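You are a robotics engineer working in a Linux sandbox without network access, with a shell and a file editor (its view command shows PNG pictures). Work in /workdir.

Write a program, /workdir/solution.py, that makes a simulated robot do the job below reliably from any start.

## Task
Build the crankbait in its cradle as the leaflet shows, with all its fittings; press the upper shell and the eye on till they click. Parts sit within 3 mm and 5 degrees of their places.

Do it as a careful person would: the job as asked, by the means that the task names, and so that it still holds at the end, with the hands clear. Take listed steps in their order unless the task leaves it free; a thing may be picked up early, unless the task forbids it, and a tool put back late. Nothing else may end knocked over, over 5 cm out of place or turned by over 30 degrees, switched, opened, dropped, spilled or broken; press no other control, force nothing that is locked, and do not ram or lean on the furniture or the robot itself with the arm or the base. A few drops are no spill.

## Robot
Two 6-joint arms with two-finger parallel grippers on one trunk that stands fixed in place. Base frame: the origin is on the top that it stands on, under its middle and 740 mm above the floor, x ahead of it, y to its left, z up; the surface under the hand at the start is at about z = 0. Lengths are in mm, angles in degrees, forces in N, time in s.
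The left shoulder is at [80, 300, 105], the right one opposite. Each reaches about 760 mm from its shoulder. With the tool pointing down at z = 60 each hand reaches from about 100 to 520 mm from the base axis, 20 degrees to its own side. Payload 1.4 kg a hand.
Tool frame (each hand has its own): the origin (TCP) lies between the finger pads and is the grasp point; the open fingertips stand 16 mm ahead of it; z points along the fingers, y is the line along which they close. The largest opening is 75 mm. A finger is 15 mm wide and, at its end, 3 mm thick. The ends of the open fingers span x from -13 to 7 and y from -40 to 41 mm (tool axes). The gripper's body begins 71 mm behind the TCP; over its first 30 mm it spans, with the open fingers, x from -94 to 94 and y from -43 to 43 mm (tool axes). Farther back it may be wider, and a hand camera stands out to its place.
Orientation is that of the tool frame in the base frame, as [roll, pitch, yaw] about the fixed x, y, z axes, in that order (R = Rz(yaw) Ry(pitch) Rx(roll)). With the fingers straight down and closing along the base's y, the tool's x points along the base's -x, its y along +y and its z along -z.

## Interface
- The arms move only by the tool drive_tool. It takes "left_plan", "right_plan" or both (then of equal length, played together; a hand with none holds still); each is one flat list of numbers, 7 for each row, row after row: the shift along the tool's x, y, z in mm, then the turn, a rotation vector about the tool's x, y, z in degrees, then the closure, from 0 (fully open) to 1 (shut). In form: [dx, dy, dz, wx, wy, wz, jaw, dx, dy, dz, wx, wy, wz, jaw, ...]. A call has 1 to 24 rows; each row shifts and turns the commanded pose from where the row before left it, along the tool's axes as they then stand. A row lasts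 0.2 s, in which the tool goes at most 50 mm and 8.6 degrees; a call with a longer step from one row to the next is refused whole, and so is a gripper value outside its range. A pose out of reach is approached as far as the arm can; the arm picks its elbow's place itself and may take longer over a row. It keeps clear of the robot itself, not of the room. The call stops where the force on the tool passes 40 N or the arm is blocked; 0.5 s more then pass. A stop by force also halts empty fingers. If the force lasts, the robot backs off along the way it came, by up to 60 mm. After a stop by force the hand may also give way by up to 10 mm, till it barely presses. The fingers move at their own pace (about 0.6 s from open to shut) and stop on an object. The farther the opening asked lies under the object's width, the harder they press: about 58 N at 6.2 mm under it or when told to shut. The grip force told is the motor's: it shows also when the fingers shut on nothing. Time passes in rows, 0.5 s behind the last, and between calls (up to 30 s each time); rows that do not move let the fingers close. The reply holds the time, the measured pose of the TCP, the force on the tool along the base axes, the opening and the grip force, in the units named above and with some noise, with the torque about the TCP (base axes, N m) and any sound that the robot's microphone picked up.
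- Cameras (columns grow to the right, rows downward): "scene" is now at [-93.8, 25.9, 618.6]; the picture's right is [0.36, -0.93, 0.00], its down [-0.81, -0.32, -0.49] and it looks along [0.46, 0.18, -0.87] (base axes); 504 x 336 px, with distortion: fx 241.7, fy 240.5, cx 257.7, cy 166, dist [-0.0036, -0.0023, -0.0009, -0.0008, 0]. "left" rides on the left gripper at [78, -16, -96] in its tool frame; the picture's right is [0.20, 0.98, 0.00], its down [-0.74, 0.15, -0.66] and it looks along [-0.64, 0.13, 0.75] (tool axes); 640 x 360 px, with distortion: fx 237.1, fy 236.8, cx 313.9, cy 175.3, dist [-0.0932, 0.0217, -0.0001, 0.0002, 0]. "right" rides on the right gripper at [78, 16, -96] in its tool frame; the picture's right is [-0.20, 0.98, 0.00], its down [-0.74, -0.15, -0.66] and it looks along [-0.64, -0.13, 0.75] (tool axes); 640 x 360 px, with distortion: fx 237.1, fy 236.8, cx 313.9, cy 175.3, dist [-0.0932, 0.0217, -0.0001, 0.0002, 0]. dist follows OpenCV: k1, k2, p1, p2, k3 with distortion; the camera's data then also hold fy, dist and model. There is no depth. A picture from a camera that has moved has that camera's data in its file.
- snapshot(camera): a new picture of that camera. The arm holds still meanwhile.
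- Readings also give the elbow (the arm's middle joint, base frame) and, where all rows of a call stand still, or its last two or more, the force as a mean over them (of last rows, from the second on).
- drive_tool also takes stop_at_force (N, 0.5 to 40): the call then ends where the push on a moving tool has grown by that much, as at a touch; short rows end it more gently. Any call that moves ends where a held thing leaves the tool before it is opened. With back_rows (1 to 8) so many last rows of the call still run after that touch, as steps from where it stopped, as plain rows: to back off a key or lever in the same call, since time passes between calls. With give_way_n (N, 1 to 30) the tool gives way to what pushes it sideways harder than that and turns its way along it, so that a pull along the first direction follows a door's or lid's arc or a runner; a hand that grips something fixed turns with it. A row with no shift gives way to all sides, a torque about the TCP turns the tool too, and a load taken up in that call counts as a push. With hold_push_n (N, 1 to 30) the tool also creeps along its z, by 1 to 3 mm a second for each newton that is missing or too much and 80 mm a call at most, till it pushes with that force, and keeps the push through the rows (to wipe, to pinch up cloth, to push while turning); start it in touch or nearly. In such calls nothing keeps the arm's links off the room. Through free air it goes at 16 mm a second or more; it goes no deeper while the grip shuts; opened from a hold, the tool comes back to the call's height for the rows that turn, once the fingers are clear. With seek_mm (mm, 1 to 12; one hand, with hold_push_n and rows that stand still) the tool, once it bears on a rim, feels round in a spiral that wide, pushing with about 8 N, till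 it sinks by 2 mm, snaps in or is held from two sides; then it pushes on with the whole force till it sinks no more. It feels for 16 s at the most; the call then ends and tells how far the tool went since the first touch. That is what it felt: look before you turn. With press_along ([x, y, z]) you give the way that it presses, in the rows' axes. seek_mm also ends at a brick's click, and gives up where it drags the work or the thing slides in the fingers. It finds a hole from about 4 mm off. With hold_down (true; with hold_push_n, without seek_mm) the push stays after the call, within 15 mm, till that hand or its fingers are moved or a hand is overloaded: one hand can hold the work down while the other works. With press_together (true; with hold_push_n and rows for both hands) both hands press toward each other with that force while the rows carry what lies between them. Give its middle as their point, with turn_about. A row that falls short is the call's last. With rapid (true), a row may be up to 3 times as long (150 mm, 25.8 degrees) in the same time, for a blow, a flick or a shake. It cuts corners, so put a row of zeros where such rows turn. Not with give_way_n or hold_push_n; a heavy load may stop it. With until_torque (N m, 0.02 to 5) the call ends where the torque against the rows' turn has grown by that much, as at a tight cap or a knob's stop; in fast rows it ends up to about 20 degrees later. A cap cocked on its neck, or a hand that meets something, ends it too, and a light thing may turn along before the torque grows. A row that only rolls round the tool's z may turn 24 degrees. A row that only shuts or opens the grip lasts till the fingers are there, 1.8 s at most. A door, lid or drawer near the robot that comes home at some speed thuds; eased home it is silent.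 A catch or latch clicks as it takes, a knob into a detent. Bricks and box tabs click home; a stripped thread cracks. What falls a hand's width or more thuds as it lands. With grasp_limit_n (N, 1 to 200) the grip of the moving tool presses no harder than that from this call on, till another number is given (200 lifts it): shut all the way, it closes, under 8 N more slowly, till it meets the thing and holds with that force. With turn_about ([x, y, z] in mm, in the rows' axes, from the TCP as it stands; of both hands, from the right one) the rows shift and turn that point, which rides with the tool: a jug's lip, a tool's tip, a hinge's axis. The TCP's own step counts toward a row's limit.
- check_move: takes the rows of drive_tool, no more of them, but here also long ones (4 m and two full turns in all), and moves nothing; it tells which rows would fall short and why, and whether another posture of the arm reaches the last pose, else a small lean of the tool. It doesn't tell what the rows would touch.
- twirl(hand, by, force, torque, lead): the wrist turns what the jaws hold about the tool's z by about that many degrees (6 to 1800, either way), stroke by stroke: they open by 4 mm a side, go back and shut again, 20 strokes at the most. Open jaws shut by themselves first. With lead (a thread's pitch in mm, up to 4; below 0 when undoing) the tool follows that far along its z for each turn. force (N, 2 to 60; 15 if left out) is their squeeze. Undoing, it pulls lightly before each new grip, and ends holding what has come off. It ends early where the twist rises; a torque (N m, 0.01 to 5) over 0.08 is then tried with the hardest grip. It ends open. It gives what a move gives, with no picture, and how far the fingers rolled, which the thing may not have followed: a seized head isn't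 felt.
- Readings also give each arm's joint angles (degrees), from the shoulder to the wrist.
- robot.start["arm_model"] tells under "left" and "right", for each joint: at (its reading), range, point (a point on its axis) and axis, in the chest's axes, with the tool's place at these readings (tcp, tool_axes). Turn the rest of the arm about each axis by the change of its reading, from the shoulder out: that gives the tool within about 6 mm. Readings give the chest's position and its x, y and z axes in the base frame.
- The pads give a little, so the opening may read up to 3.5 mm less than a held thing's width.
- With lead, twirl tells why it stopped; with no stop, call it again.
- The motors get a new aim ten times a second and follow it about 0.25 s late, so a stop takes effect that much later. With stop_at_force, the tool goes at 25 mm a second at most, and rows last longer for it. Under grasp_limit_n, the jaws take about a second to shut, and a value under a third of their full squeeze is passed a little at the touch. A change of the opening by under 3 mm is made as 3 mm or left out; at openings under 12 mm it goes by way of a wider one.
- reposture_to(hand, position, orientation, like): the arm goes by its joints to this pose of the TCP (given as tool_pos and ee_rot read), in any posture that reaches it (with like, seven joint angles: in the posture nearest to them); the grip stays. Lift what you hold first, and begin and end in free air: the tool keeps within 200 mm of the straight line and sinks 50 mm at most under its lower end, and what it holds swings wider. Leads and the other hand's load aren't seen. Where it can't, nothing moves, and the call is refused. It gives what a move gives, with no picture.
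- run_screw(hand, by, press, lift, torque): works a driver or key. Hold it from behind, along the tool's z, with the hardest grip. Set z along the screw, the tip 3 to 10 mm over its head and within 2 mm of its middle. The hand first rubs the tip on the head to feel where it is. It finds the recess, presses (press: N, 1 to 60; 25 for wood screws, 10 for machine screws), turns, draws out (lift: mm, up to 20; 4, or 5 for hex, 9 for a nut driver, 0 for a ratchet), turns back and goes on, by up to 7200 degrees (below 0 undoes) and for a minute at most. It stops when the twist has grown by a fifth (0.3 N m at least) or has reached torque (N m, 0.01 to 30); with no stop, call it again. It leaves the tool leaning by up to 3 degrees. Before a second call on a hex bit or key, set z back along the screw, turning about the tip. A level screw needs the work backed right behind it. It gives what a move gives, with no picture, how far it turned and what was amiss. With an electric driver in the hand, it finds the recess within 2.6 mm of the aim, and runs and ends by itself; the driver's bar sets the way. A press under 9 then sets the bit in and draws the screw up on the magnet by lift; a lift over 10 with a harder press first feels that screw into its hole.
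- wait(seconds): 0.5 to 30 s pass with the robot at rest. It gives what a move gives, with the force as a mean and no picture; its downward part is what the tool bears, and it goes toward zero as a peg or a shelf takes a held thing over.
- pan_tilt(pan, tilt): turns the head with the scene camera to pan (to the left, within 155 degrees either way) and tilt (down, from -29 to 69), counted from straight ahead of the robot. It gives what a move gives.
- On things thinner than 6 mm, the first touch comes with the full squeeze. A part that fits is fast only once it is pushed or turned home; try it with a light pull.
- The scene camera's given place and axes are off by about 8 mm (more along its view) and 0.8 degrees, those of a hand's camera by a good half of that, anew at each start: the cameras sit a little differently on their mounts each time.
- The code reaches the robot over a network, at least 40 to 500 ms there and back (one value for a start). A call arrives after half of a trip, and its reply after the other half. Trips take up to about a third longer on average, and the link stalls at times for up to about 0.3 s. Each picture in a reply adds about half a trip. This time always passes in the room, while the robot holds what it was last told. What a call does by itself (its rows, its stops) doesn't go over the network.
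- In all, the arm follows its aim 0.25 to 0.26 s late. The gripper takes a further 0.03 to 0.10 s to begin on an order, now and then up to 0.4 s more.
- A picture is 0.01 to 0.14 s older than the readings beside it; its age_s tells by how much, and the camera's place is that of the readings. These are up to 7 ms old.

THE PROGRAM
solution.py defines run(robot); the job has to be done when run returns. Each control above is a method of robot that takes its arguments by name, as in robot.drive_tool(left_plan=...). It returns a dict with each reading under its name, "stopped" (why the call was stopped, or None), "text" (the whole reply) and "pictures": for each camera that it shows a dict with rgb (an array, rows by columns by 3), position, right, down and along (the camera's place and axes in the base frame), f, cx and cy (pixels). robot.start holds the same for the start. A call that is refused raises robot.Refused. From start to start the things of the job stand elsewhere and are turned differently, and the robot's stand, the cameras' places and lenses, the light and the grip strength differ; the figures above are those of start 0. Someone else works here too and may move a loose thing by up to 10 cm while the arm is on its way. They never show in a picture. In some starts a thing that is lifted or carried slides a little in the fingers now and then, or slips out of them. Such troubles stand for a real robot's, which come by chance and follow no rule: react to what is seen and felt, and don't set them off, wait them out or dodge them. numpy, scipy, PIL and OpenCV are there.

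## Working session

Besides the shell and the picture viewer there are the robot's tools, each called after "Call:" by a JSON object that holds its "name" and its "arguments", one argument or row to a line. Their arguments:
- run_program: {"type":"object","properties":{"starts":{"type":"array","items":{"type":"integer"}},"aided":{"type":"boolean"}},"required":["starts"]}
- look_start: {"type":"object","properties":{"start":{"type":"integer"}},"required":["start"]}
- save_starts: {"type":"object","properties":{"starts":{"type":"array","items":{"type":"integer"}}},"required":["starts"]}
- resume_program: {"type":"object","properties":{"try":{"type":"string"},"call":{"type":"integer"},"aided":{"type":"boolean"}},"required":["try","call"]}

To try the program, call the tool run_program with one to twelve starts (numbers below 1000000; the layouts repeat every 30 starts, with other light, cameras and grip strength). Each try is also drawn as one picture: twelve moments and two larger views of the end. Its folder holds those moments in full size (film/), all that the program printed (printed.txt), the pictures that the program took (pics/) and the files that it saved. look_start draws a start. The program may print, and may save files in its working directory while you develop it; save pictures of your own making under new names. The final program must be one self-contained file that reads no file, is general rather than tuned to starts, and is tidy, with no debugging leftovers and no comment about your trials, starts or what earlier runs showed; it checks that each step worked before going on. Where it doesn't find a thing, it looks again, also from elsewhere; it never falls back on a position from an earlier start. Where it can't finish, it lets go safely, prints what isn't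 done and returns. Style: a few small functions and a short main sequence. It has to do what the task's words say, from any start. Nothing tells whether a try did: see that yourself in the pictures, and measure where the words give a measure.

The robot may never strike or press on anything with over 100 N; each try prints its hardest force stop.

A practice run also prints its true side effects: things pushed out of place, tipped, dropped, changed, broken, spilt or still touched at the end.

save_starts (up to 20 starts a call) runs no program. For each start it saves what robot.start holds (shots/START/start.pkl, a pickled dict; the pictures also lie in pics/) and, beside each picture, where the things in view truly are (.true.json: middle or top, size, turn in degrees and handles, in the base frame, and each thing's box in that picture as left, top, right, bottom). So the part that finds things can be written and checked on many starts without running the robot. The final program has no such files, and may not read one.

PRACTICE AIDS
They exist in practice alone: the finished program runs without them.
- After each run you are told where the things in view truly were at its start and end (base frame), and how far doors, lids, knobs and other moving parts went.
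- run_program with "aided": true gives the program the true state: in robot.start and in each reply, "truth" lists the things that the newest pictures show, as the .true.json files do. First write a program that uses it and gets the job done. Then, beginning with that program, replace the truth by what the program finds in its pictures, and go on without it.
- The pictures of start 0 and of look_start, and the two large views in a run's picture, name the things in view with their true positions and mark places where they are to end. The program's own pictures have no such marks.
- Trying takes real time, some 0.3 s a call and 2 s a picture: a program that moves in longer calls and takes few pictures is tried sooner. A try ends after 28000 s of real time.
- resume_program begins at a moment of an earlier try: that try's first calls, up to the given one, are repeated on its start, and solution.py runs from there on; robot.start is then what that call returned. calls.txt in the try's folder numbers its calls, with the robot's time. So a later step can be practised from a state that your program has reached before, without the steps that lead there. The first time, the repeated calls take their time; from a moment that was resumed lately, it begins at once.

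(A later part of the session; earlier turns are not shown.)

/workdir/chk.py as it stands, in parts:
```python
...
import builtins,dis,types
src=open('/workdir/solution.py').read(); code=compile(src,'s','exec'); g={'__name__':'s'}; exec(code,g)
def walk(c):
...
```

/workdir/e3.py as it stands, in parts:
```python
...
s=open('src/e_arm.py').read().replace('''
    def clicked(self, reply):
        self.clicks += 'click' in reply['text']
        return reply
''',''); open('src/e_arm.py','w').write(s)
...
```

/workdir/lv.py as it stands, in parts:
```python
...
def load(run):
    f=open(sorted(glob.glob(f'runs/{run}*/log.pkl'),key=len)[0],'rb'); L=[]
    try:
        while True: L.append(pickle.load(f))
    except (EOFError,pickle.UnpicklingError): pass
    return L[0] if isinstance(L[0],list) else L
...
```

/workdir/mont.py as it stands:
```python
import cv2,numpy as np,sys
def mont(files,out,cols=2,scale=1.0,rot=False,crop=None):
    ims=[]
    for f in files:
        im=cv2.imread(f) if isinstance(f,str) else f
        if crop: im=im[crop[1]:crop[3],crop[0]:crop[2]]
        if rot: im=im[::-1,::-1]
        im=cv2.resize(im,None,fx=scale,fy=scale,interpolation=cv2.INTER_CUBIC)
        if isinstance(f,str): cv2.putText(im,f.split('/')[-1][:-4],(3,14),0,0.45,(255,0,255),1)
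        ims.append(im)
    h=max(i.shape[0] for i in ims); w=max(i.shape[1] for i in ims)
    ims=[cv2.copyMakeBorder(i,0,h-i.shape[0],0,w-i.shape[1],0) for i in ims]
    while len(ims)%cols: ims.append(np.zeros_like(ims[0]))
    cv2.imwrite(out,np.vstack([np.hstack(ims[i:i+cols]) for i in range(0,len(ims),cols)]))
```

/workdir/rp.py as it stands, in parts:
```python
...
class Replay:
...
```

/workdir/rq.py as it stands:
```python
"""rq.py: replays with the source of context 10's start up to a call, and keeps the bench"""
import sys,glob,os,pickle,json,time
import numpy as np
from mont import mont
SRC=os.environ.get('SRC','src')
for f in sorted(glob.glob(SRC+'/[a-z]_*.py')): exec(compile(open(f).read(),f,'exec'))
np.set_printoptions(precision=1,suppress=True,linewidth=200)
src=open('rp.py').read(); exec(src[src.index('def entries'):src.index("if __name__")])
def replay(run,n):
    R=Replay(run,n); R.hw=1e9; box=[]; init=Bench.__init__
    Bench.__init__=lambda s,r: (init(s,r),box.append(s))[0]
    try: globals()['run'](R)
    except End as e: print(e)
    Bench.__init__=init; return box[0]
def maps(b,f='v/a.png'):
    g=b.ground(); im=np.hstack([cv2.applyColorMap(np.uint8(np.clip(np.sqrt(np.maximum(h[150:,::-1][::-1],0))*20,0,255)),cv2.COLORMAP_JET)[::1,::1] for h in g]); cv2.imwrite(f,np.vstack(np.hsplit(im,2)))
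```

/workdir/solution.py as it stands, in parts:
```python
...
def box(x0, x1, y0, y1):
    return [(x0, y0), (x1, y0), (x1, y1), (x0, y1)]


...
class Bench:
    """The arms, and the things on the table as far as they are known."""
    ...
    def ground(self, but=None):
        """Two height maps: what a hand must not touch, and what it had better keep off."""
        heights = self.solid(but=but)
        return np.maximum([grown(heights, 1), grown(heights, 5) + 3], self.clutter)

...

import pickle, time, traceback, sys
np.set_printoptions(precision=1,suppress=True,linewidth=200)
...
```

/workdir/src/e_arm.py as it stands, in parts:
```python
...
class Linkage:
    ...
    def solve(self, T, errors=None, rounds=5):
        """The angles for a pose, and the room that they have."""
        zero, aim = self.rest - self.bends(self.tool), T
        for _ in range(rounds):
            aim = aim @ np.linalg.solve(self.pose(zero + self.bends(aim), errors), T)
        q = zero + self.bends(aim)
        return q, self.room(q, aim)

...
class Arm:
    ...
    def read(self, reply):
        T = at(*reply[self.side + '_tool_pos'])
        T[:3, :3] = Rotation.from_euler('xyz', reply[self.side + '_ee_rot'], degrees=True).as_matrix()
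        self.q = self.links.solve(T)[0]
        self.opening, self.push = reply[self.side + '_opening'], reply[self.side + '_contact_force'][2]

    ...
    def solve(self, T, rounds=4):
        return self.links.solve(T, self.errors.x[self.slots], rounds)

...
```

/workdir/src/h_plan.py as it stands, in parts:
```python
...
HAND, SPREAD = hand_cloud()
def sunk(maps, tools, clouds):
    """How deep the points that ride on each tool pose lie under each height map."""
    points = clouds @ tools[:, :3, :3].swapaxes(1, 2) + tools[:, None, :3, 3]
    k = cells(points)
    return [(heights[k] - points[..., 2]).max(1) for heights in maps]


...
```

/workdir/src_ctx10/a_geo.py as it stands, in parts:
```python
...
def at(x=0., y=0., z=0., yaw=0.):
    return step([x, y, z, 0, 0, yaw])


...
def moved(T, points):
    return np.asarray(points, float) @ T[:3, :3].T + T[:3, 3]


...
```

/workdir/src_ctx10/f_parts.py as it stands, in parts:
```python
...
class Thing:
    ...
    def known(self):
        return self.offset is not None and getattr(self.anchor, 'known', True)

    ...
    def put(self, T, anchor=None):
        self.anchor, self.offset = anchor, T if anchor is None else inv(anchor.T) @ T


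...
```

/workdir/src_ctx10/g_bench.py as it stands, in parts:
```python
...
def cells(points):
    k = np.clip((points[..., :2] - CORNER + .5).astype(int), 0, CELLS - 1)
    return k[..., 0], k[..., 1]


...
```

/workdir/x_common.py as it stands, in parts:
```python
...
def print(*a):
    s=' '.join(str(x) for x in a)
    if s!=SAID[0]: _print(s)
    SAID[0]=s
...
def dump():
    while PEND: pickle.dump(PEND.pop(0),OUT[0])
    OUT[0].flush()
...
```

```bash
cd /workdir && cat q21.py && timeout 500 python3 q21.py '02[12]' | cut -c1-170 | head -120
```

```text
from lv import *
def light(d):
  f=open(d+'/log.pkl','rb'); L=[]
  try:
    while True:
        e=pickle.load(f); e.pop('rgb',None); e.pop('start',None); L.append(e)
  except Exception: pass
  return L
PARTS={p.name:p for p in leaflet(Thing('cradle',CRADLE))}
def rel(e):
    p=PARTS[e['tag']]; S=e['T'][p.host.name]@p.seat; T=e['T'][e['tag']]; b=inv(S)@T
    t=truth_of(e,e['tag'],T[:3,3]); return b,t,S
if __name__=='__main__':
 rows=[]; seats=[]
 for d in sorted(glob.glob('runs/'+sys.argv[1]+'_start*')):
  if not os.path.exists(d+'/log.pkl'): continue
  L=light(d); looks=[]
  for e in L:
    if e['kind']=='look': looks.append(e)
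    if e['kind']=='note' and e['text'].startswith('hook_in'):
        o=''
        for l in looks[-2:]:
            b,t,S=rel(l); o+=' | %s t%d'%(b[:3,3].round(1),tilt_of(b))+(' true z%d t%d y%d'%(t['centre'][2],t['tilt'],wrap(t['yaw']-yaw_of(S))) if t else '')
        rows.append('%-8s %-9s %s%s F%.0f q%s lean %d'%(e['tag'],d[6:].replace('_start','.')+':%d'%e['n'],e['text'][8],o,l['push'],l['q'][1:3].round(),np.degrees(np.arcsin(-l['tool'][2,0]))))
    if e['kind']=='note' and e['text'].startswith('seated'):
        l=looks[-1]; f=l['fits'][-1] if l['fits'] else None
        if f:
            t=truth_of(l,e['tag'],f[1][:3,3]); b,_,S=rel(l)
            seats.append((e['tag'].split()[0],'%s%s%.2f'%(d[7:].replace('_start','.')+':',e['text'][7],f[2])+(' z%d t%d'%(t['centre'][2],t['tilt']) if t and (e['text'][7]=='F' or t['tilt']>3) else '')))
 print('\n'.join(sorted(rows)))
 for k in sorted({s[0] for s in seats}): print(k,'  '.join(s[1] for s in seats if s[0]==k))
fin      21.17:407 T | [ 1.  -1.   7.3] t12 true z36 t13 y0 | [-0.5  0.5  1.2] t0 true z24 t0 y-1 F-1 q[43. 64.] lean 19
fin      22.15:392 F | [ 1.  -1.3  6.6] t12 true z36 t13 y0 | [-2.4  0.2 -0.8] t0 true z23 t1 y0 F0 q[  9. 115.] lean 0
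fin      22.15:402 T | [ 1.1 -1.1  7.6] t12 true z37 t13 y0 | [-1.8  0.2 -1.4] t0 true z23 t1 y0 F1 q[ 10. 114.] lean 0
fin      22.71:563 T | [1.1 0.4 7.4] t12 true z36 t13 y0 | [-0.2  0.9 -0.2] t0 true z23 t0 y0 F0 q[22. 99.] lean 19
fin      22.72:507 T | [ 1.5 -0.6  7.8] t12 true z36 t13 y0 | [-0.5  0.8 -0.1] t0 true z23 t1 y-1 F0 q[ 15. 108.] lean 19
fin      22.89:529 F | [ 0.5 -0.7  6.6] t12 true z36 t12 y0 | [-8.4  8.5  2.6] t2 true z25 t3 y0 F2 q[  1. 125.] lean -7
fin      22.89:541 T | [ 1.3 -1.6  6.9] t12 true z36 t12 y0 | [-1.5  0.3 -1. ] t0 true z22 t0 y0 F-1 q[  3. 125.] lean -10
hanger 1 21.17:286 T | [-1.9 -0.6  8.2] t12 true z32 t12 y-1 | [0.6 0.8 0.8] t0 true z23 t1 y-1 F1 q[26. 94.] lean 0
hanger 1 21.9:256  T | [-1.7 -1.3  7.5] t12 true z32 t12 y1 | [0.4 1.  0.2] t0 true z23 t4 y0 F2 q[36. 78.] lean 9
hanger 1 22.15:279 T | [-1.1 -1.7  5.5] t12 true z30 t13 y0 | [0.4 0.6 1.6] t0 true z24 t2 y0 F-0 q[26. 93.] lean -1
hanger 1 22.65:315 F | [-0.2 -1.8  5.7] t12 true z30 t12 y-1 | [16.8  6.5  3.1] t2 true z26 t4 y1 F2 q[54. 50.] lean -20
hanger 1 22.65:326 T | [-1.8 -1.4  3.8] t12 true z28 t11 y0 | [ 0.8 -0.9  0.7] t0 true z24 t9 y0 F2 q[53. 53.] lean -22
hanger 1 22.67:293 T | [-1.  -2.   6.7] t12 true z30 t12 y0 | [ 0.5  0.6 -0.4] t0 true z22 t6 y0 F3 q[27. 91.] lean 20
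hanger 1 22.71:471 T | [-0.3 -1.3  7.3] t12 true z31 t12 y-1 | [ 0.3  0.8 -0.6] t0 true z22 t6 y-1 F2 q[32. 85.] lean 29
hanger 1 22.72:422 T | [-2.3 -1.5  6.2] t12 true z31 t12 y-1 | [0.6 1.1 0.4] t0 true z23 t1 y0 F1 q[32. 83.] lean 19
hanger 1 22.89:341 F | [-0.9 -1.2  6.7] t12 true z31 t13 y0 | [2.  1.9 2. ] t0 true z24 t1 y0 F1 q[35. 86.] lean -19
hanger 1 22.89:351 T | [-1.8 -1.2  6.4] t12 true z30 t13 y-1 | [0.4 0.5 1.9] t0 true z24 t2 y-1 F1 q[34. 86.] lean -19
hanger 2 21.17:315 T | [-1.3 -0.8  8.2] t12 true z33 t12 y-2 | [ 0.3  0.9 -0.4] t0 true z22 t3 y-1 F0 q[30. 86.] lean 8
hanger 2 21.9:309  F | [-1.9 -2.   8.6] t12 true z35 t8 y0 | [14.5  8.   2.3] t3 true z26 t8 y0 F0 q[25. 97.] lean -13
hanger 2 21.9:319  T | [-1.7 -1.6  7.8] t12 true z33 t9 y-1 | [ 0.3  1.1 -1. ] t0 true z23 t3 y0 F-0 q[27. 96.] lean -17
hanger 2 22.15:309 T | [-1.5 -1.9  8.3] t12 true z32 t15 y0 | [1.  0.5 0.6] t0 true z23 t0 y1 F0 q[ 21. 100.] lean 7
hanger 2 22.71:504 T | [-2.2 -0.6  7. ] t12 true z32 t13 y0 | [ 1.   0.1 -1. ] t0 true z22 t2 y0 F0 q[ 14. 110.] lean 0
hanger 2 22.72:449 T | [-1.8 -1.7  6.4] t12 true z30 t12 y-1 | [0.6 0.1 0.6] t0 true z23 t2 y0 F1 q[30. 88.] lean 29
hanger 2 22.89:379 F | [-1.4 -0.7  7. ] t12 true z32 t12 y-1 | [8.4 7.9 5.5] t2 true z28 t3 y-1 F1 q[29. 96.] lean -23
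hanger 2 22.89:393 F | [-1.  -0.6  7.1] t12 true z32 t16 y0 | [0.5 1.  4. ] t0 true z26 t7 y0 F2 q[ 24. 100.] lean -16
hanger 2 22.89:401 F | [-1.4 -0.9  7.8] t12 true z32 t15 y-2 | [8.7 8.2 7. ] t2 true z29 t1 y-1 F1 q[28. 97.] lean -22
hanger 2 22.89:442 T | [-1.2 -0.8  7.2] t12 true z32 t13 y0 | [ 0.6  0.9 -1.5] t0 true z22 t8 y0 F0 q[ -4. 136.] lean -20
lip      21.17:343 T | [ 2.3  0.5 13.6] t11 true z40 t12 y-1 | [-1.5  1.2 -0.6] t0 true z24 t1 y-1 F2 q[23. 97.] lean 0
lip      21.9:349  F | [ 3.1  0.9 14.2] t11 true z39 t11 y0 | [-0.1  2.1  3.4] t0 true z27 t0 y0 F2 q[43. 67.] lean -13
lip      21.9:363  F | [ 2.  -0.4 14.6] t11 true z41 t12 y0 | [-1.   0.6  5.5] t0 true z30 t0 y0 F2 q[41. 69.] lean -13
lip      21.9:373  F | [ 1.7  0.5 15.1] t11 true z39 t7 y0 | [-6.  15.2 10.2] t2 true z33 t10 y0 F4 q[46. 64.] lean -20
lip      21.9:415  F | [ 4.6 -0.6 17.3] t12 true z36 t36 y-8 | [-2.4  0.5 13.4] t0 true z31 t39 y-1 F2 q[51. 70.] lean -48
lip      21.9:437  F | [ 7.9  4.  11. ] t10 true z30 t33 y-6 | [-4.4  0.7 13. ] t1 true z31 t38 y-1 F11 q[51. 69.] lean -48
lip      21.9:454  F | [ 3.7  2.3 11.6] t11 true z30 t35 y-7 | [ 4.5  0.5 12.5] t4 true z31 t37 y-3 F6 q[48. 74.] lean -46
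lip      22.15:339 T | [ 2.3  0.7 14.4] t11 true z40 t12 y0 | [-0.4  0.9  3.3] t0 true z28 t1 y0 F3 q[39. 70.] lean 8
lip      22.71:533 T | [ 3.5  0.6 15.6] t11 true z41 t12 y0 | [-0.2  0.8  0.6] t0 true z25 t2 y-1 F2 q[  1. 121.] lean 5
lip      22.72:480 T | [ 3.2  0.2 13.3] t11 true z40 t13 y0 | [-2.3  1.   0.2] t0 true z25 t1 y0 F2 q[40. 68.] lean 9
lip      22.89:472 T | [ 1.6  0.2 13.8] t11 true z40 t12 y0 | [-0.7  0.8  2.4] t0 true z27 t1 y0 F2 q[20. 99.] lean 8
eye 2.15:T0.64  2.72:T0.71  2.89:T0.59
fin 1.17:T0.86  2.15:T0.84  2.71:T0.79  2.72:T0.85  2.89:T0.84
hanger 1.17:T0.85  1.17:T0.87  1.9:T0.89  1.9:T0.74  2.15:T0.73  2.15:T0.83  2.65:F0.48 z20 t43  2.67:T0.75  2.71:T0.82  2.71:T0.84  2.72:T0.89  2.72:T0.93  2.89:T0.68  2
lip 1.17:T0.80  2.15:T0.75  2.71:T0.86  2.72:T0.77  2.89:T0.81
lower 1.17:T0.86  1.17:F0.00 z10 t0  1.9:T0.88  1.9:T0.73  1.9:T0.69  2.1:T0.81  2.1:T0.82  2.13:T0.94  2.15:T0.83  2.60:T0.94  2.60:T0.95  2.63:T0.63  2.65:T0.87  2.67:T
rattle 1.17:T0.97  1.17:T0.99  1.9:T0.99  1.9:T0.94  2.1:T0.94  2.1:T0.98  2.15:T1.00  2.15:T0.98  2.65:T0.99  2.65:T0.98  2.67:T0.89  2.67:T1.00  2.71:T0.59 z29 t52  2.7
upper 1.17:T0.81  2.15:T0.86  2.72:F0.50 z32 t0  2.72:T0.82  2.89:T0.74
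weight 1.17:T1.00  1.17:T0.99  1.9:T0.99  1.9:T0.91  2.1:T0.98 z23 t180  2.1:T0.97 z23 t180  2.15:T0.98  2.15:T0.96  2.60:T1.00  2.63:T0.96  2.65:T0.98  2.65:T0.98  2.67:
```

```bash
cd /workdir && cat rp.py | head -60
```

```text
"""rp.py RUN ncalls : replays a log through the current source, with a profile"""
import sys,json,cProfile,pstats,resource,time
from dev import *
exec(open('src/z_main.py').read())
def entries(run):
    f=open('runs/'+run+'/log.pkl','rb')
    try:
        while True: yield pickle.load(f)
    except EOFError: pass
class End(Exception): pass
class Replay:
    class Refused(Exception): pass
    def __init__(s,run,cap):
        s.dir='runs/'+run; s.cap=cap; s.files=sorted(glob.glob(s.dir+'/pics/*.json'),key=lambda f:int(f.split('/')[-1].split('_')[0]))[3:]; s.n=0; s.start=next(entries(run)).get('start') or pickle.load(open('shots/%d/start.pkl'%(int(run.split('start')[1])%30),'rb'))
        s.calls=[(e['kind'],e['r']) for e in entries(run) if e['kind'] not in('look','note','start')]; s.hw=0
    def next(s,kind):
        if s.n>=min(s.cap,len(s.calls)) or s.calls[s.n][0]!=kind: raise End('at %d wanted %s'%(s.n,kind))
        r=rss()
        if int(r[0])>s.hw+8: s.hw=int(r[0]); print(s.n,r,'cpu %.0f'%time.process_time(),[sys._getframe(k).f_code.co_name for k in range(2,7)])
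        s.n+=1; return s.calls[s.n-1][1]
    def drive_tool(s,**k): return s.next('drive_tool')
    def snapshot(s,camera):
        r=s.next('snapshot'); f=s.files.pop(0)[:-5]; d=json.load(open(f+'.json')); d['rgb']=cv2.imread(f+'.png')[...,::-1].copy()
        return {**r,'pictures':{camera:d}}
if __name__=='__main__':
    pr=cProfile.Profile(); R=Replay(sys.argv[1],int(sys.argv[2]))
    try: pr.runcall(run,R)
    except End as e: print(e)
    print('rss',rss()); import io; o=io.StringIO(); pstats.Stats(pr,stream=o).sort_stats('cumtime').print_stats(30); print('\n'.join(l[:9]+l[9:18]+l[27:36]+l[45:].replace('/workdir/src/','')[:50] for l in o.getvalue().split('\n')[6:]))
ctx7: run 019 (12 starts, 85 min, 3 OOM-killed: keep <250MB/proc). someone moves the CRADLE too. told camera place has a constant world offset (~1mm) -> LS fix. after hold_push the command STAYS deep (0.9 N/mm). slips ~5%/pick, slides 7-9deg. iv.py RUN a b = belief vs truth; hv.py zoom; rp.py replay/profile
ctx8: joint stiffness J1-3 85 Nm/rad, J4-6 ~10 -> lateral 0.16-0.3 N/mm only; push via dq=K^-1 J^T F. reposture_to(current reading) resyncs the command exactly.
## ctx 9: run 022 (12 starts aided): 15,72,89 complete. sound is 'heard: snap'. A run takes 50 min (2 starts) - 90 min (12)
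```

```bash
cd /workdir && ls; ls runs | tail -15; python3 lv.py 022_start71 575 700 | cut -c1-200 | head -50; tail -c 900 runs/022_start71/printed.txt
```

```text
ba.py
base0.py
base1.py
body.pkl
c1.py
c2.py
c3.py
c4.py
chk.py
cradle.pkl
dev.py
ds.pkl
ds.py
dv.py
e1.py
e2.py
e3.py
e4.py
ed.py
f1.py
f2.py
f3.py
fin.pkl
geo.py
h1.py
hv.py
iv.py
jv.py
k1.py
k2.py
k3.py
k4.py
k5.py
k6.py
k7.py
k8.py
k9.py
kin.py
kk.py
kv.py
ld.py
lower.pkl
lv.py
m1.py
m10.py
m11.py
m12.py
m2.py
m3.py
m4.py
m5.py
m6.py
m6b.py
m7.py
m8.py
m8b.py
m9.py
mk.sh
mont.py
mv.py
o1.txt
o2.txt
obs.pkl
obs2.pkl
p1.py
p2.py
p3.py
pf.py
pics
q1.py
q10.py
q11.py
q12.py
q13.py
q14.py
q15.py
q16.py
q17.py
q18.py
q19.py
q2.py
q20.py
q21.py
q3.py
q4.py
q5.py
q6.py
q7.py
q8.py
q9.py
rp.py
rq.py
runs
shots
sl.py
solution.py
src
src_ctx10
src_ctx5
src_ctx7
start0
t1.py
t2.py
t3.py
t4.py
tab.py
tm.py
upper.pkl
v
w1.py
w2.py
w3.py
w4.py
w5.py
w6.py
w7.py
w8.py
x1.py
x2.py
x3.py
x4.py
x5.py
x6.py
x7.py
x8.py
x9.py
x_common.py
x_truth.py
022_start63
022_start65
022_start67
022_start71
022_start72
022_start84
022_start89
023_start0
023_start1
023_start2
023_start3
023_start5
023_start6
023_start8
023_start9
#575 upper shell view<examine<find l tip [475.3 494.6 100.8] o55.1 F-2.3  fit [496.4 494.5   9.5] y107.5 t16.0 s0.87 n363 true [508, 490, 17] y107 t16
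#577 upper shell view<examine<find l tip [495.  483.8  76.7] o55.1 F0.0  fit [496.8 493.9   9.9] y106.9 t15.7 s0.96 n295 true [508, 490, 17] y107 t16
#579 upper shell view<examine<find l tip [478.2 476.7  88. ] o55.1 F0.6  fit [496.6 495.4  11.3] y107.4 t15.5 s0.94 n341 true [508, 490, 17] y107 t16
#581 upper shell view<examine<find l tip [468.2 515.9  89.1] o55.1 F1.5  fit [496.7 494.2  11.6] y107.4 t16.3 s0.89 n341 true [508, 490, 17] y107 t16
#583 upper shell view<examine<find l tip [474.2 490.6 103.6] o55.1 F-2.3  fit [497.1 492.9   9.5] y107.3 t16.0 s0.87 n363 true [508, 490, 17] y107 t16
#585 upper shell view<examine<find l tip [495.3 480.1  76.4] o55.1 F-1.0  fit [496.7 493.6   9.8] y106.9 t15.8 s0.95 n304 true [508, 490, 17] y107 t16
#587 upper shell view<examine<find l tip [477.6 477.1  87.7] o55.1 F-0.4  fit [496.6 495.2  11.2] y107.4 t15.5 s0.94 n341 true [508, 490, 17] y107 t16
#589 upper shell view<examine<find l tip [467.4 512.9  87.5] o55.1 F1.8  fit [496.5 493.8  11.4] y107.4 t16.1 s0.88 n336 true [508, 490, 17] y107 t16
#591 upper shell view<examine<find l tip [471.4 490.  102.1] o55.1 F-2.0  fit [497.4 493.    9.6] y107.2 t16.1 s0.87 n363 true [508, 490, 17] y107 t16
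#593 upper shell view<examine<find l tip [495.9 483.4  77.9] o55.1 F0.8  fit [496.9 493.6   9.9] y106.9 t15.8 s0.96 n292 true [508, 490, 17] y107 t16
#595 upper shell view<examine<find l tip [477.1 475.9  86.7] o55.1 F-0.3  fit [496.8 494.6  11. ] y107.3 t15.6 s0.95 n339 true [508, 490, 17] y107 t16
#597 upper shell view<examine<find l tip [467.3 513.7  87.6] o55.1 F-1.7  fit [496.6 494.1  11.3] y107.4 t16.3 s0.90 n337 true [508, 490, 17] y107 t16
#599 upper shell view<examine<find l tip [472.1 490.5 103.1] o55.1 F-2.8  fit [497.2 492.8   9.9] y107.1 t16.0 s0.88 n363 true [508, 490, 17] y107 t16
#601 upper shell view<examine<find l tip [493.6 483.   75.9] o55.1 F1.3  fit [496.7 493.5  10.1] y106.9 t15.7 s0.96 n300 true [508, 490, 17] y107 t16
#603 upper shell view<examine<find l tip [476.9 476.6  89. ] o55.1 F1.4  fit [496.7 495.1  11.4] y107.4 t15.6 s0.95 n342 true [508, 490, 17] y107 t16
#605 upper shell view<examine<find l tip [468.5 514.2  89.2] o55.1 F-0.6  fit [496.5 494.1  11.5] y107.4 t16.3 s0.90 n340 true [508, 490, 17] y107 t16
#607 upper shell view<examine<find l tip [471.8 488.9 101.9] o55.1 F0.8  fit [497.4 493.   10. ] y107.2 t16.1 s0.88 n363 true [508, 490, 17] y107 t16
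#609 upper shell view<examine<find l tip [493.4 482.   75.4] o55.1 F0.4  fit [496.7 493.6  10. ] y106.9 t15.7 s0.96 n301 true [508, 490, 17] y107 t16
#611 upper shell view<examine<find l tip [477.3 477.7  88.7] o55.1 F1.2  fit [496.6 495.3  11. ] y107.5 t15.5 s0.96 n343 true [508, 490, 17] y107 t16
#613 upper shell view<examine<find l tip [468.6 514.4  88.1] o55.1 F0.1  fit [496.3 494.3  11.6] y107.4 t16.3 s0.89 n340 true [508, 490, 17] y107 t16
#615 upper shell view<examine<find l tip [470.2 491.  101.1] o55.1 F-2.0  fit [497.3 492.7   9.8] y107.2 t16.2 s0.87 n363 true [508, 490, 17] y107 t16
#617 upper shell view<examine<find l tip [493.7 481.3  75. ] o55.1 F-1.8  fit [496.6 494.    9.7] y107.0 t15.9 s0.96 n304 true [508, 490, 17] y107 t16
#619 upper shell view<examine<find l tip [479.6 478.7  91. ] o55.1 F1.1  fit [496.3 495.1  11.4] y107.4 t15.6 s0.95 n347 true [508, 490, 17] y107 t16
#621 upper shell view<examine<find l tip [465.8 514.8  89. ] o55.1 F-1.4 c fit [496.3 493.7  11.3] y107.2 t16.3 s0.88 n338 true [508, 490, 17] y107 t16
#623 upper shell view<examine<find l tip [471.1 491.3 102.5] o55.1 F-0.7  fit [497.2 493.   10.1] y107.2 t16.1 s0.88 n363 true [508, 490, 17] y107 t16
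#625 upper shell view<examine<find l tip [493.8 483.2  77.4] o55.1 F1.8  fit [496.6 493.4  10.2] y106.9 t15.8 s0.96 n292 true [508, 490, 17] y107 t16
#627 upper shell view<examine<find l tip [476.7 476.7  87.3] o55.1 F1.5  fit [496.6 495.2  11.2] y107.4 t15.5 s0.95 n339 true [508, 490, 17] y107 t16
#629 upper shell view<examine<find l tip [467.7 514.5  90.3] o55.1 F1.4  fit [496.4 494.3  11.7] y107.4 t16.3 s0.89 n341 true [508, 490, 17] y107 t16
#631 upper shell view<examine<find l tip [471.2 490.  104.4] o55.1 F0.2  fit [497.3 492.9  10. ] y107.2 t16.0 s0.89 n363 true [508, 490, 17] y107 t16
#633 upper shell view<examine<find l tip [493.4 482.2  75.5] o55.1 F-0.3  fit [496.7 493.5   9.7] y106.9 t15.8 s0.96 n303 true [508, 490, 17] y107 t16
#635 upper shell view<examine<find l tip [478.  477.4  89.6] o55.1 F-1.7  fit [496.6 495.1  11.2] y107.3 t15.6 s0.94 n343 true [508, 490, 17] y107 t16
#637 upper shell view<examine<find l tip [467.5 513.3  89.3] o55.1 F1.7  fit [496.5 494.   11.9] y107.5 t16.3 s0.90 n339 true [508, 490, 17] y107 t16
#639 upper shell view<examine<find l tip [471.9 491.5 104. ] o55.1 F-1.7  fit [497.3 492.9   9.6] y107.2 t16.1 s0.86 n363 true [508, 490, 17] y107 t16
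#641 upper shell view<examine<find l tip [494.4 481.9  76.9] o55.1 F0.0  fit [496.8 493.6  10. ] y106.9 t15.8 s0.96 n299 true [508, 490, 17] y107 t16
#643 upper shell view<examine<find l tip [476.3 477.8  87.7] o55.1 F-0.6  fit [496.5 495.1  11.1] y107.4 t15.5 s0.95 n344 true [508, 490, 17] y107 t16
#645 upper shell view<examine<find l tip [467.9 513.9  88.4] o55.1 F1.4  fit [496.4 494.2  11.7] y107.4 t16.2 s0.88 n338 true [508, 490, 17] y107 t16
#57 lower shell; #97 weight 1; #133 weight 2; aside #195 rattle 1; the rattle 1 is not where it was; trying again
the left arm does not reach there; trying again
#241 rattle 2; the rattle 2 is not where it was; trying again
work- the cradle has been moved; trying again
#336 lower shell; aside #359 rattle 2; #400 hanger 1; the fingers missed the hanger 1; trying again
#481 hanger 2; #511 lip; #540 fin; #572 upper shell; no hand can move the upper shell; trying again
Stopped: the upper shell would not go in. Not done: upper shell, eye
#646 cpu 434 rss ['312']
```

```bash
cd /workdir && cat > q22.py <<'E'
import os
os.environ['SRC']='src_ctx10'
exec(open('rq.py').read())
b=replay('022_start71',578)
p=b.parts[9]
print(p.name,p.T, b.robot.n)
pickle.dump(dict(clutter=b.clutter.astype(np.float16),T={t.name:t.T for t in b.known()},x=b.errors.x),open('/tmp/b71.pkl','wb'))
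maps(b)
E
time timeout 570 python3 q22.py 2>&1 | tail -8 | cut -c1-200; ls runs/022_start71/ runs/022_start71/film | head -30
```

```text
at 37 wanted drive_tool
upper shell None 37
runs/022_start71/:
calls.txt
film
film.png
log.pkl
pics
printed.txt
solution.py

runs/022_start71/film:
00_0s.png
01_43s.png
02_94s.png
03_166s.png
04_233s.png
05_335s.png
06_527s.png
07_730s.png
08_903s.png
09_1059s.png
10_1303s.png
11_1480s.png
real	0m14.226s
user	0m13.920s
sys	0m0.492s
```

```bash
cd /workdir && cat > rq.py <<'E'
"""rq.py: replay(run, n) replays a log with the very source of that run (or SRC=dir) and gives the bench"""
import sys,glob,os,pickle,json,time
import numpy as np
from mont import mont
def use(run):
    if os.environ.get('SRC'): s=''.join(open(f).read() for f in sorted(glob.glob(os.environ['SRC']+'/[a-z]_*.py')))
    else: s=open('runs/'+run+'/solution.py').read(); s=s[:s.index('import pickle, time')]
    exec(compile(s,'sol','exec'),globals())
    src=open('rp.py').read(); exec(src[src.index('def entries'):src.index("if __name__")],globals())
np.set_printoptions(precision=1,suppress=True,linewidth=200)
def replay(name,n):
    use(name)
    R=Replay(name,n); R.hw=1e9; box=[]; init=Bench.__init__
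    Bench.__init__=lambda s,r: (init(s,r),box.append(s))[0]
    try: globals()['run'](R)
    except End as e: print(e)
    Bench.__init__=init; return box[0]
def maps(b,f='v/a.png'):
    g=b.ground(); im=np.hstack([cv2.applyColorMap(np.uint8(np.clip(np.sqrt(np.maximum(h[150:,::-1][::-1],0))*20,0,255)),cv2.COLORMAP_JET)[::1,::1] for h in g]); cv2.imwrite(f,np.vstack(np.hsplit(im,2)))
E
sed -i "/SRC/d" q22.py; time timeout 570 python3 q22.py 2>&1 | tail -12 | cut -c1-200
```

```text
the rattle 1 is not where it was; trying again
the left arm does not reach there; trying again
the rattle 2 is not where it was; trying again
the cradle has been moved; trying again
the fingers missed the hanger 1; trying again
no hand can move the upper shell; trying again
at 578 wanted snapshot
upper shell [[ -0.3  -0.9   0.3 496.8]
 [  1.   -0.3  -0.  493.9]
 [  0.1   0.3   1.    9.9]
 [  0.    0.    0.    1. ]] 578
real	3m42.202s
user	4m19.753s
sys	0m2.247s
```

View /workdir/runs/022_start71/film/11_1480s.png

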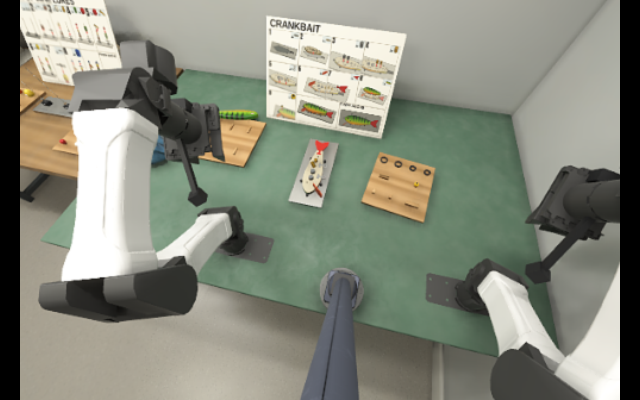

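View /workdir/v/a.png

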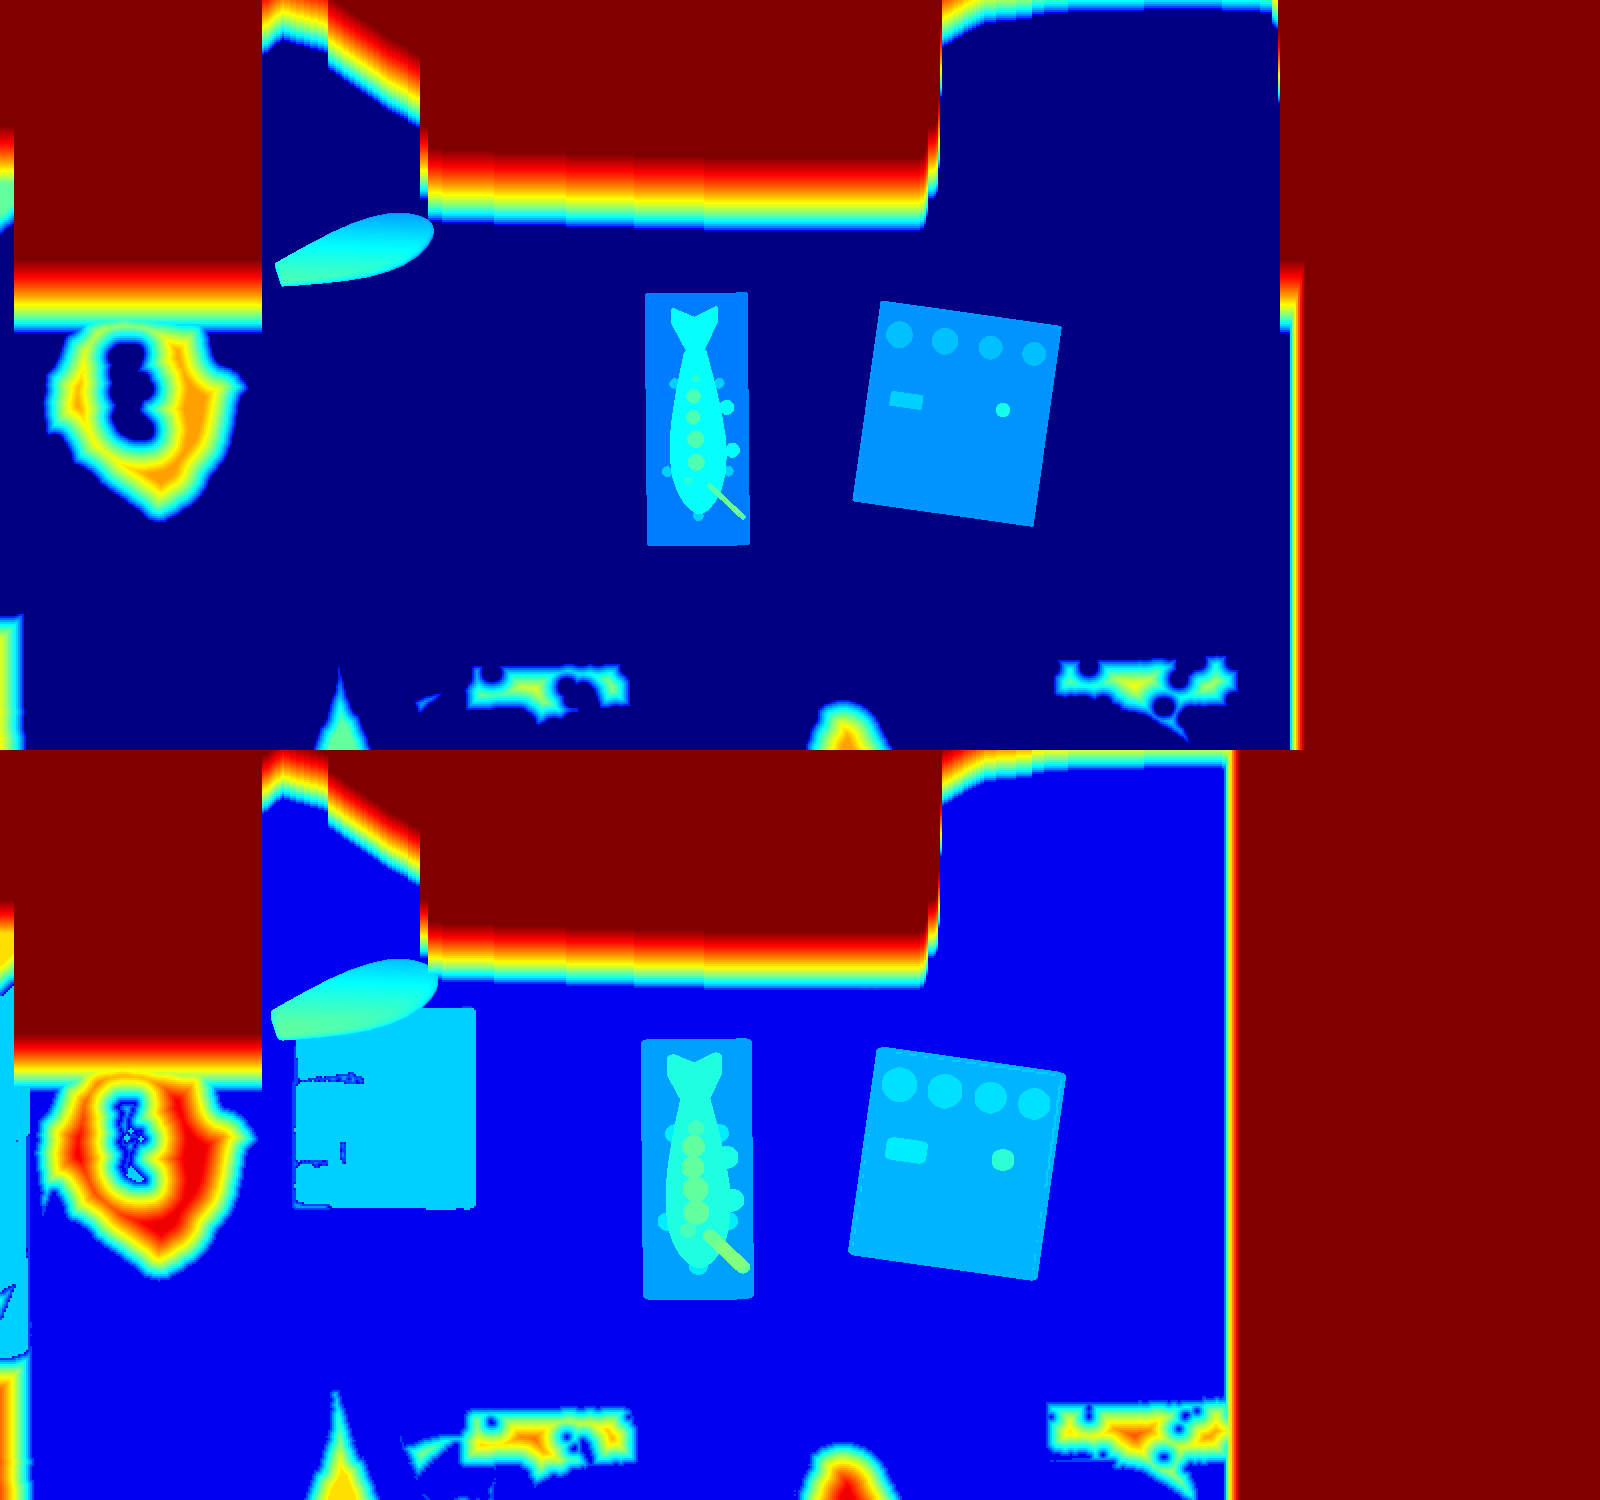

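```bash
cd /workdir && cat dev.py | head -60; cat > q23.py <<'E'
from dev import *
exec(open('src/z_main.py').read())
D=pickle.load(open('/tmp/b71.pkl','rb'))
class R: start=pickle.load(open('shots/11/start.pkl','rb'))
b=Bench(R); b.errors.x=D['x'][:60].copy(); b.clutter=np.float32(D['clutter'])
for t in b.things:
    if t.name in D['T']: t.put(D['T'][t.name])
p=b.parts[9]; ground=b.ground(p); arm=b.arms[0]
for g in p.grips:
    T=p.T@g.T; q,room=arm.solve(T); r2=arm.solve(at(z=36)@T)[1]; h,s=sunk(ground,T[None],HAND+g.width*SPREAD)
    if room>-5:
        pts=moved(T,HAND+g.width*SPREAD); d=ground[0][cells(pts)]-pts[:,2]
        print(g.T[:3,3].round(),g.cost,'q',q.round(),'room %.1f %.1f hard %.1f soft %.1f'%(room,r2,h[0],s[0]),pts[d.argmax()].round(),T[2,2].round(2))
E
python3 q23.py | head -50
```

```text
import glob,pickle,sys,os
for _f in sorted(glob.glob('/workdir/src/[a-y]_*.py')): exec(compile(open(_f).read(),_f,'exec'))
from ld import snaps
from scipy.optimize import least_squares
from mont import mont
np.set_printoptions(precision=2,suppress=True,linewidth=160)
def draw(pic,items,scale=2,crop=None,gamma=1,dots=True):
    im=(255*(pic.rgb/255)**gamma).astype(np.uint8)[...,::-1]
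    im=cv2.resize(np.ascontiguousarray(im),None,fx=scale,fy=scale,interpolation=cv2.INTER_CUBIC)
    for k,(shape,T) in enumerate(items):
        _,uv,n,t=pic.edges(shape,T)
        if len(uv)==0: continue
        off,tr=find_edges(pic.image(shape.kind),uv,n,t,1.5)
        for u,o,w in zip(uv,off,tr):
            q=((u+.5)*scale-.5)
            cv2.circle(im,(int(q[0]*16),int(q[1]*16)),10,(255,80,0) if w>.3 and abs(o)<.6 else (255,0,255),-1,cv2.LINE_AA,4)
    if crop is not None:
        c,w,h=crop; im=cv2.getRectSubPix(im,(int(w*scale),int(h*scale)),(float(round(c[0]*scale)),float(round(c[1]*scale))))
    return np.ascontiguousarray(im[::-1,::-1])
def adjust(views,build,par,sig,Ts,covs,rounds=(3,2,1.5,1.5),mask=None):
    """views: list of lists of (pic,key); build(par,key)->Shape. Joint GN over poses and shape parameters."""
    par=np.array(par,float); par0=par.copy(); sig=np.array(sig,float); Ts=list(Ts); T0=list(Ts); n=len(par); free=np.nonzero(sig>0)[0]
    for reach in rounds:
        cache={}
        def sh(j,key):
            if (j,key) not in cache:
                q=par.copy()
                if j>=0: q[j]+=.02
                cache[j,key]=build(q,key)
            return cache[j,key]
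        rows=[];miss=[];tr=[]
        for i,V in enumerate(views):
            for pic,key in V:
                T=Ts[i]; pts,uv,nn,t=pic.edges(sh(-1,key),T)
                if mask is not None: k=mask(pic,pts,uv,nn); pts,uv,nn,t=pts[k],uv[k],nn[k],t[k]
                if not len(pts): continue
                o,w=find_edges(pic,uv,nn,t,reach); J=np.zeros((len(pts),len(free)+6*len(Ts)))
                for a,d in enumerate(.01*np.eye(6)): J[:,len(free)+6*i+a]=((pic.pixels(moved(T@step(d),pts))-uv)*nn).sum(1)/.01
                for a,j in enumerate(free):
                    p2=sh(j,key).edges(moved(inv(T),pic.eye))[0]; D=norm(pts[:,None]-p2[None],axis=2); k=D.argmin(1)
                    J[:,a]=np.where(D.min(1)<.07,((pic.pixels(moved(T,p2[k]))-uv)*nn).sum(1)/.02,0)
                rows.append(J);miss.append(o);tr.append(w)
        J=np.vstack(rows);miss=np.concatenate(miss);tr=np.concatenate(tr)
        from scipy.linalg import block_diag
        F=block_diag(np.diag(1/sig[free]**2),*[np.linalg.inv(c) for c in covs]); off=np.concatenate([(par-par0)[free]]+[unstep(inv(a)@b) for a,b in zip(T0,Ts)]); ch=np.zeros(len(off))
        for width in np.geomspace(reach,max(.3,reach/5),5):
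            w=tr/(1+((miss-J@ch)/width)**2)**2/.16; H=J.T@(w[:,None]*J)+F; ch=np.linalg.solve(H,J.T@(w*miss)-F@off)
        par[free]+=ch[:len(free)]; Ts=[T@step(ch[len(free)+6*i:][:6]) for i,T in enumerate(Ts)]
    print('median res %.3f n %d'%(np.median(abs(miss-J@ch)[tr>.3]),len(miss)),'sd',np.sqrt(np.diag(np.linalg.inv(H))[:len(free)]))
    return par,Ts
def toolpose(r,side):
    T=at(*r[side+'_tool_pos']); T[:3,:3]=Rotation.from_euler('xyz',r[side+'_ee_rot'],degrees=True).as_matrix(); return T
def placed(shape,T):
    s=Shape(shape.colour,[moved(T,x) for x in shape.solids],shape.tint,gap=shape.gap); s.marks=[(moved(T,p),w@T[:3,:3].T,t) for p,w,t in shape.marks]; return s
def picture(s):
    pic=Picture(s[2]); T=toolpose(s[3],s[1]); o=s[3][s[1]+'_opening']; pic.screens=[(fingers(o),T,5),(palm(o),T,5)]; return pic
import json
def layout(s):
    T={}
    for cam in('scene','left','right'):
```

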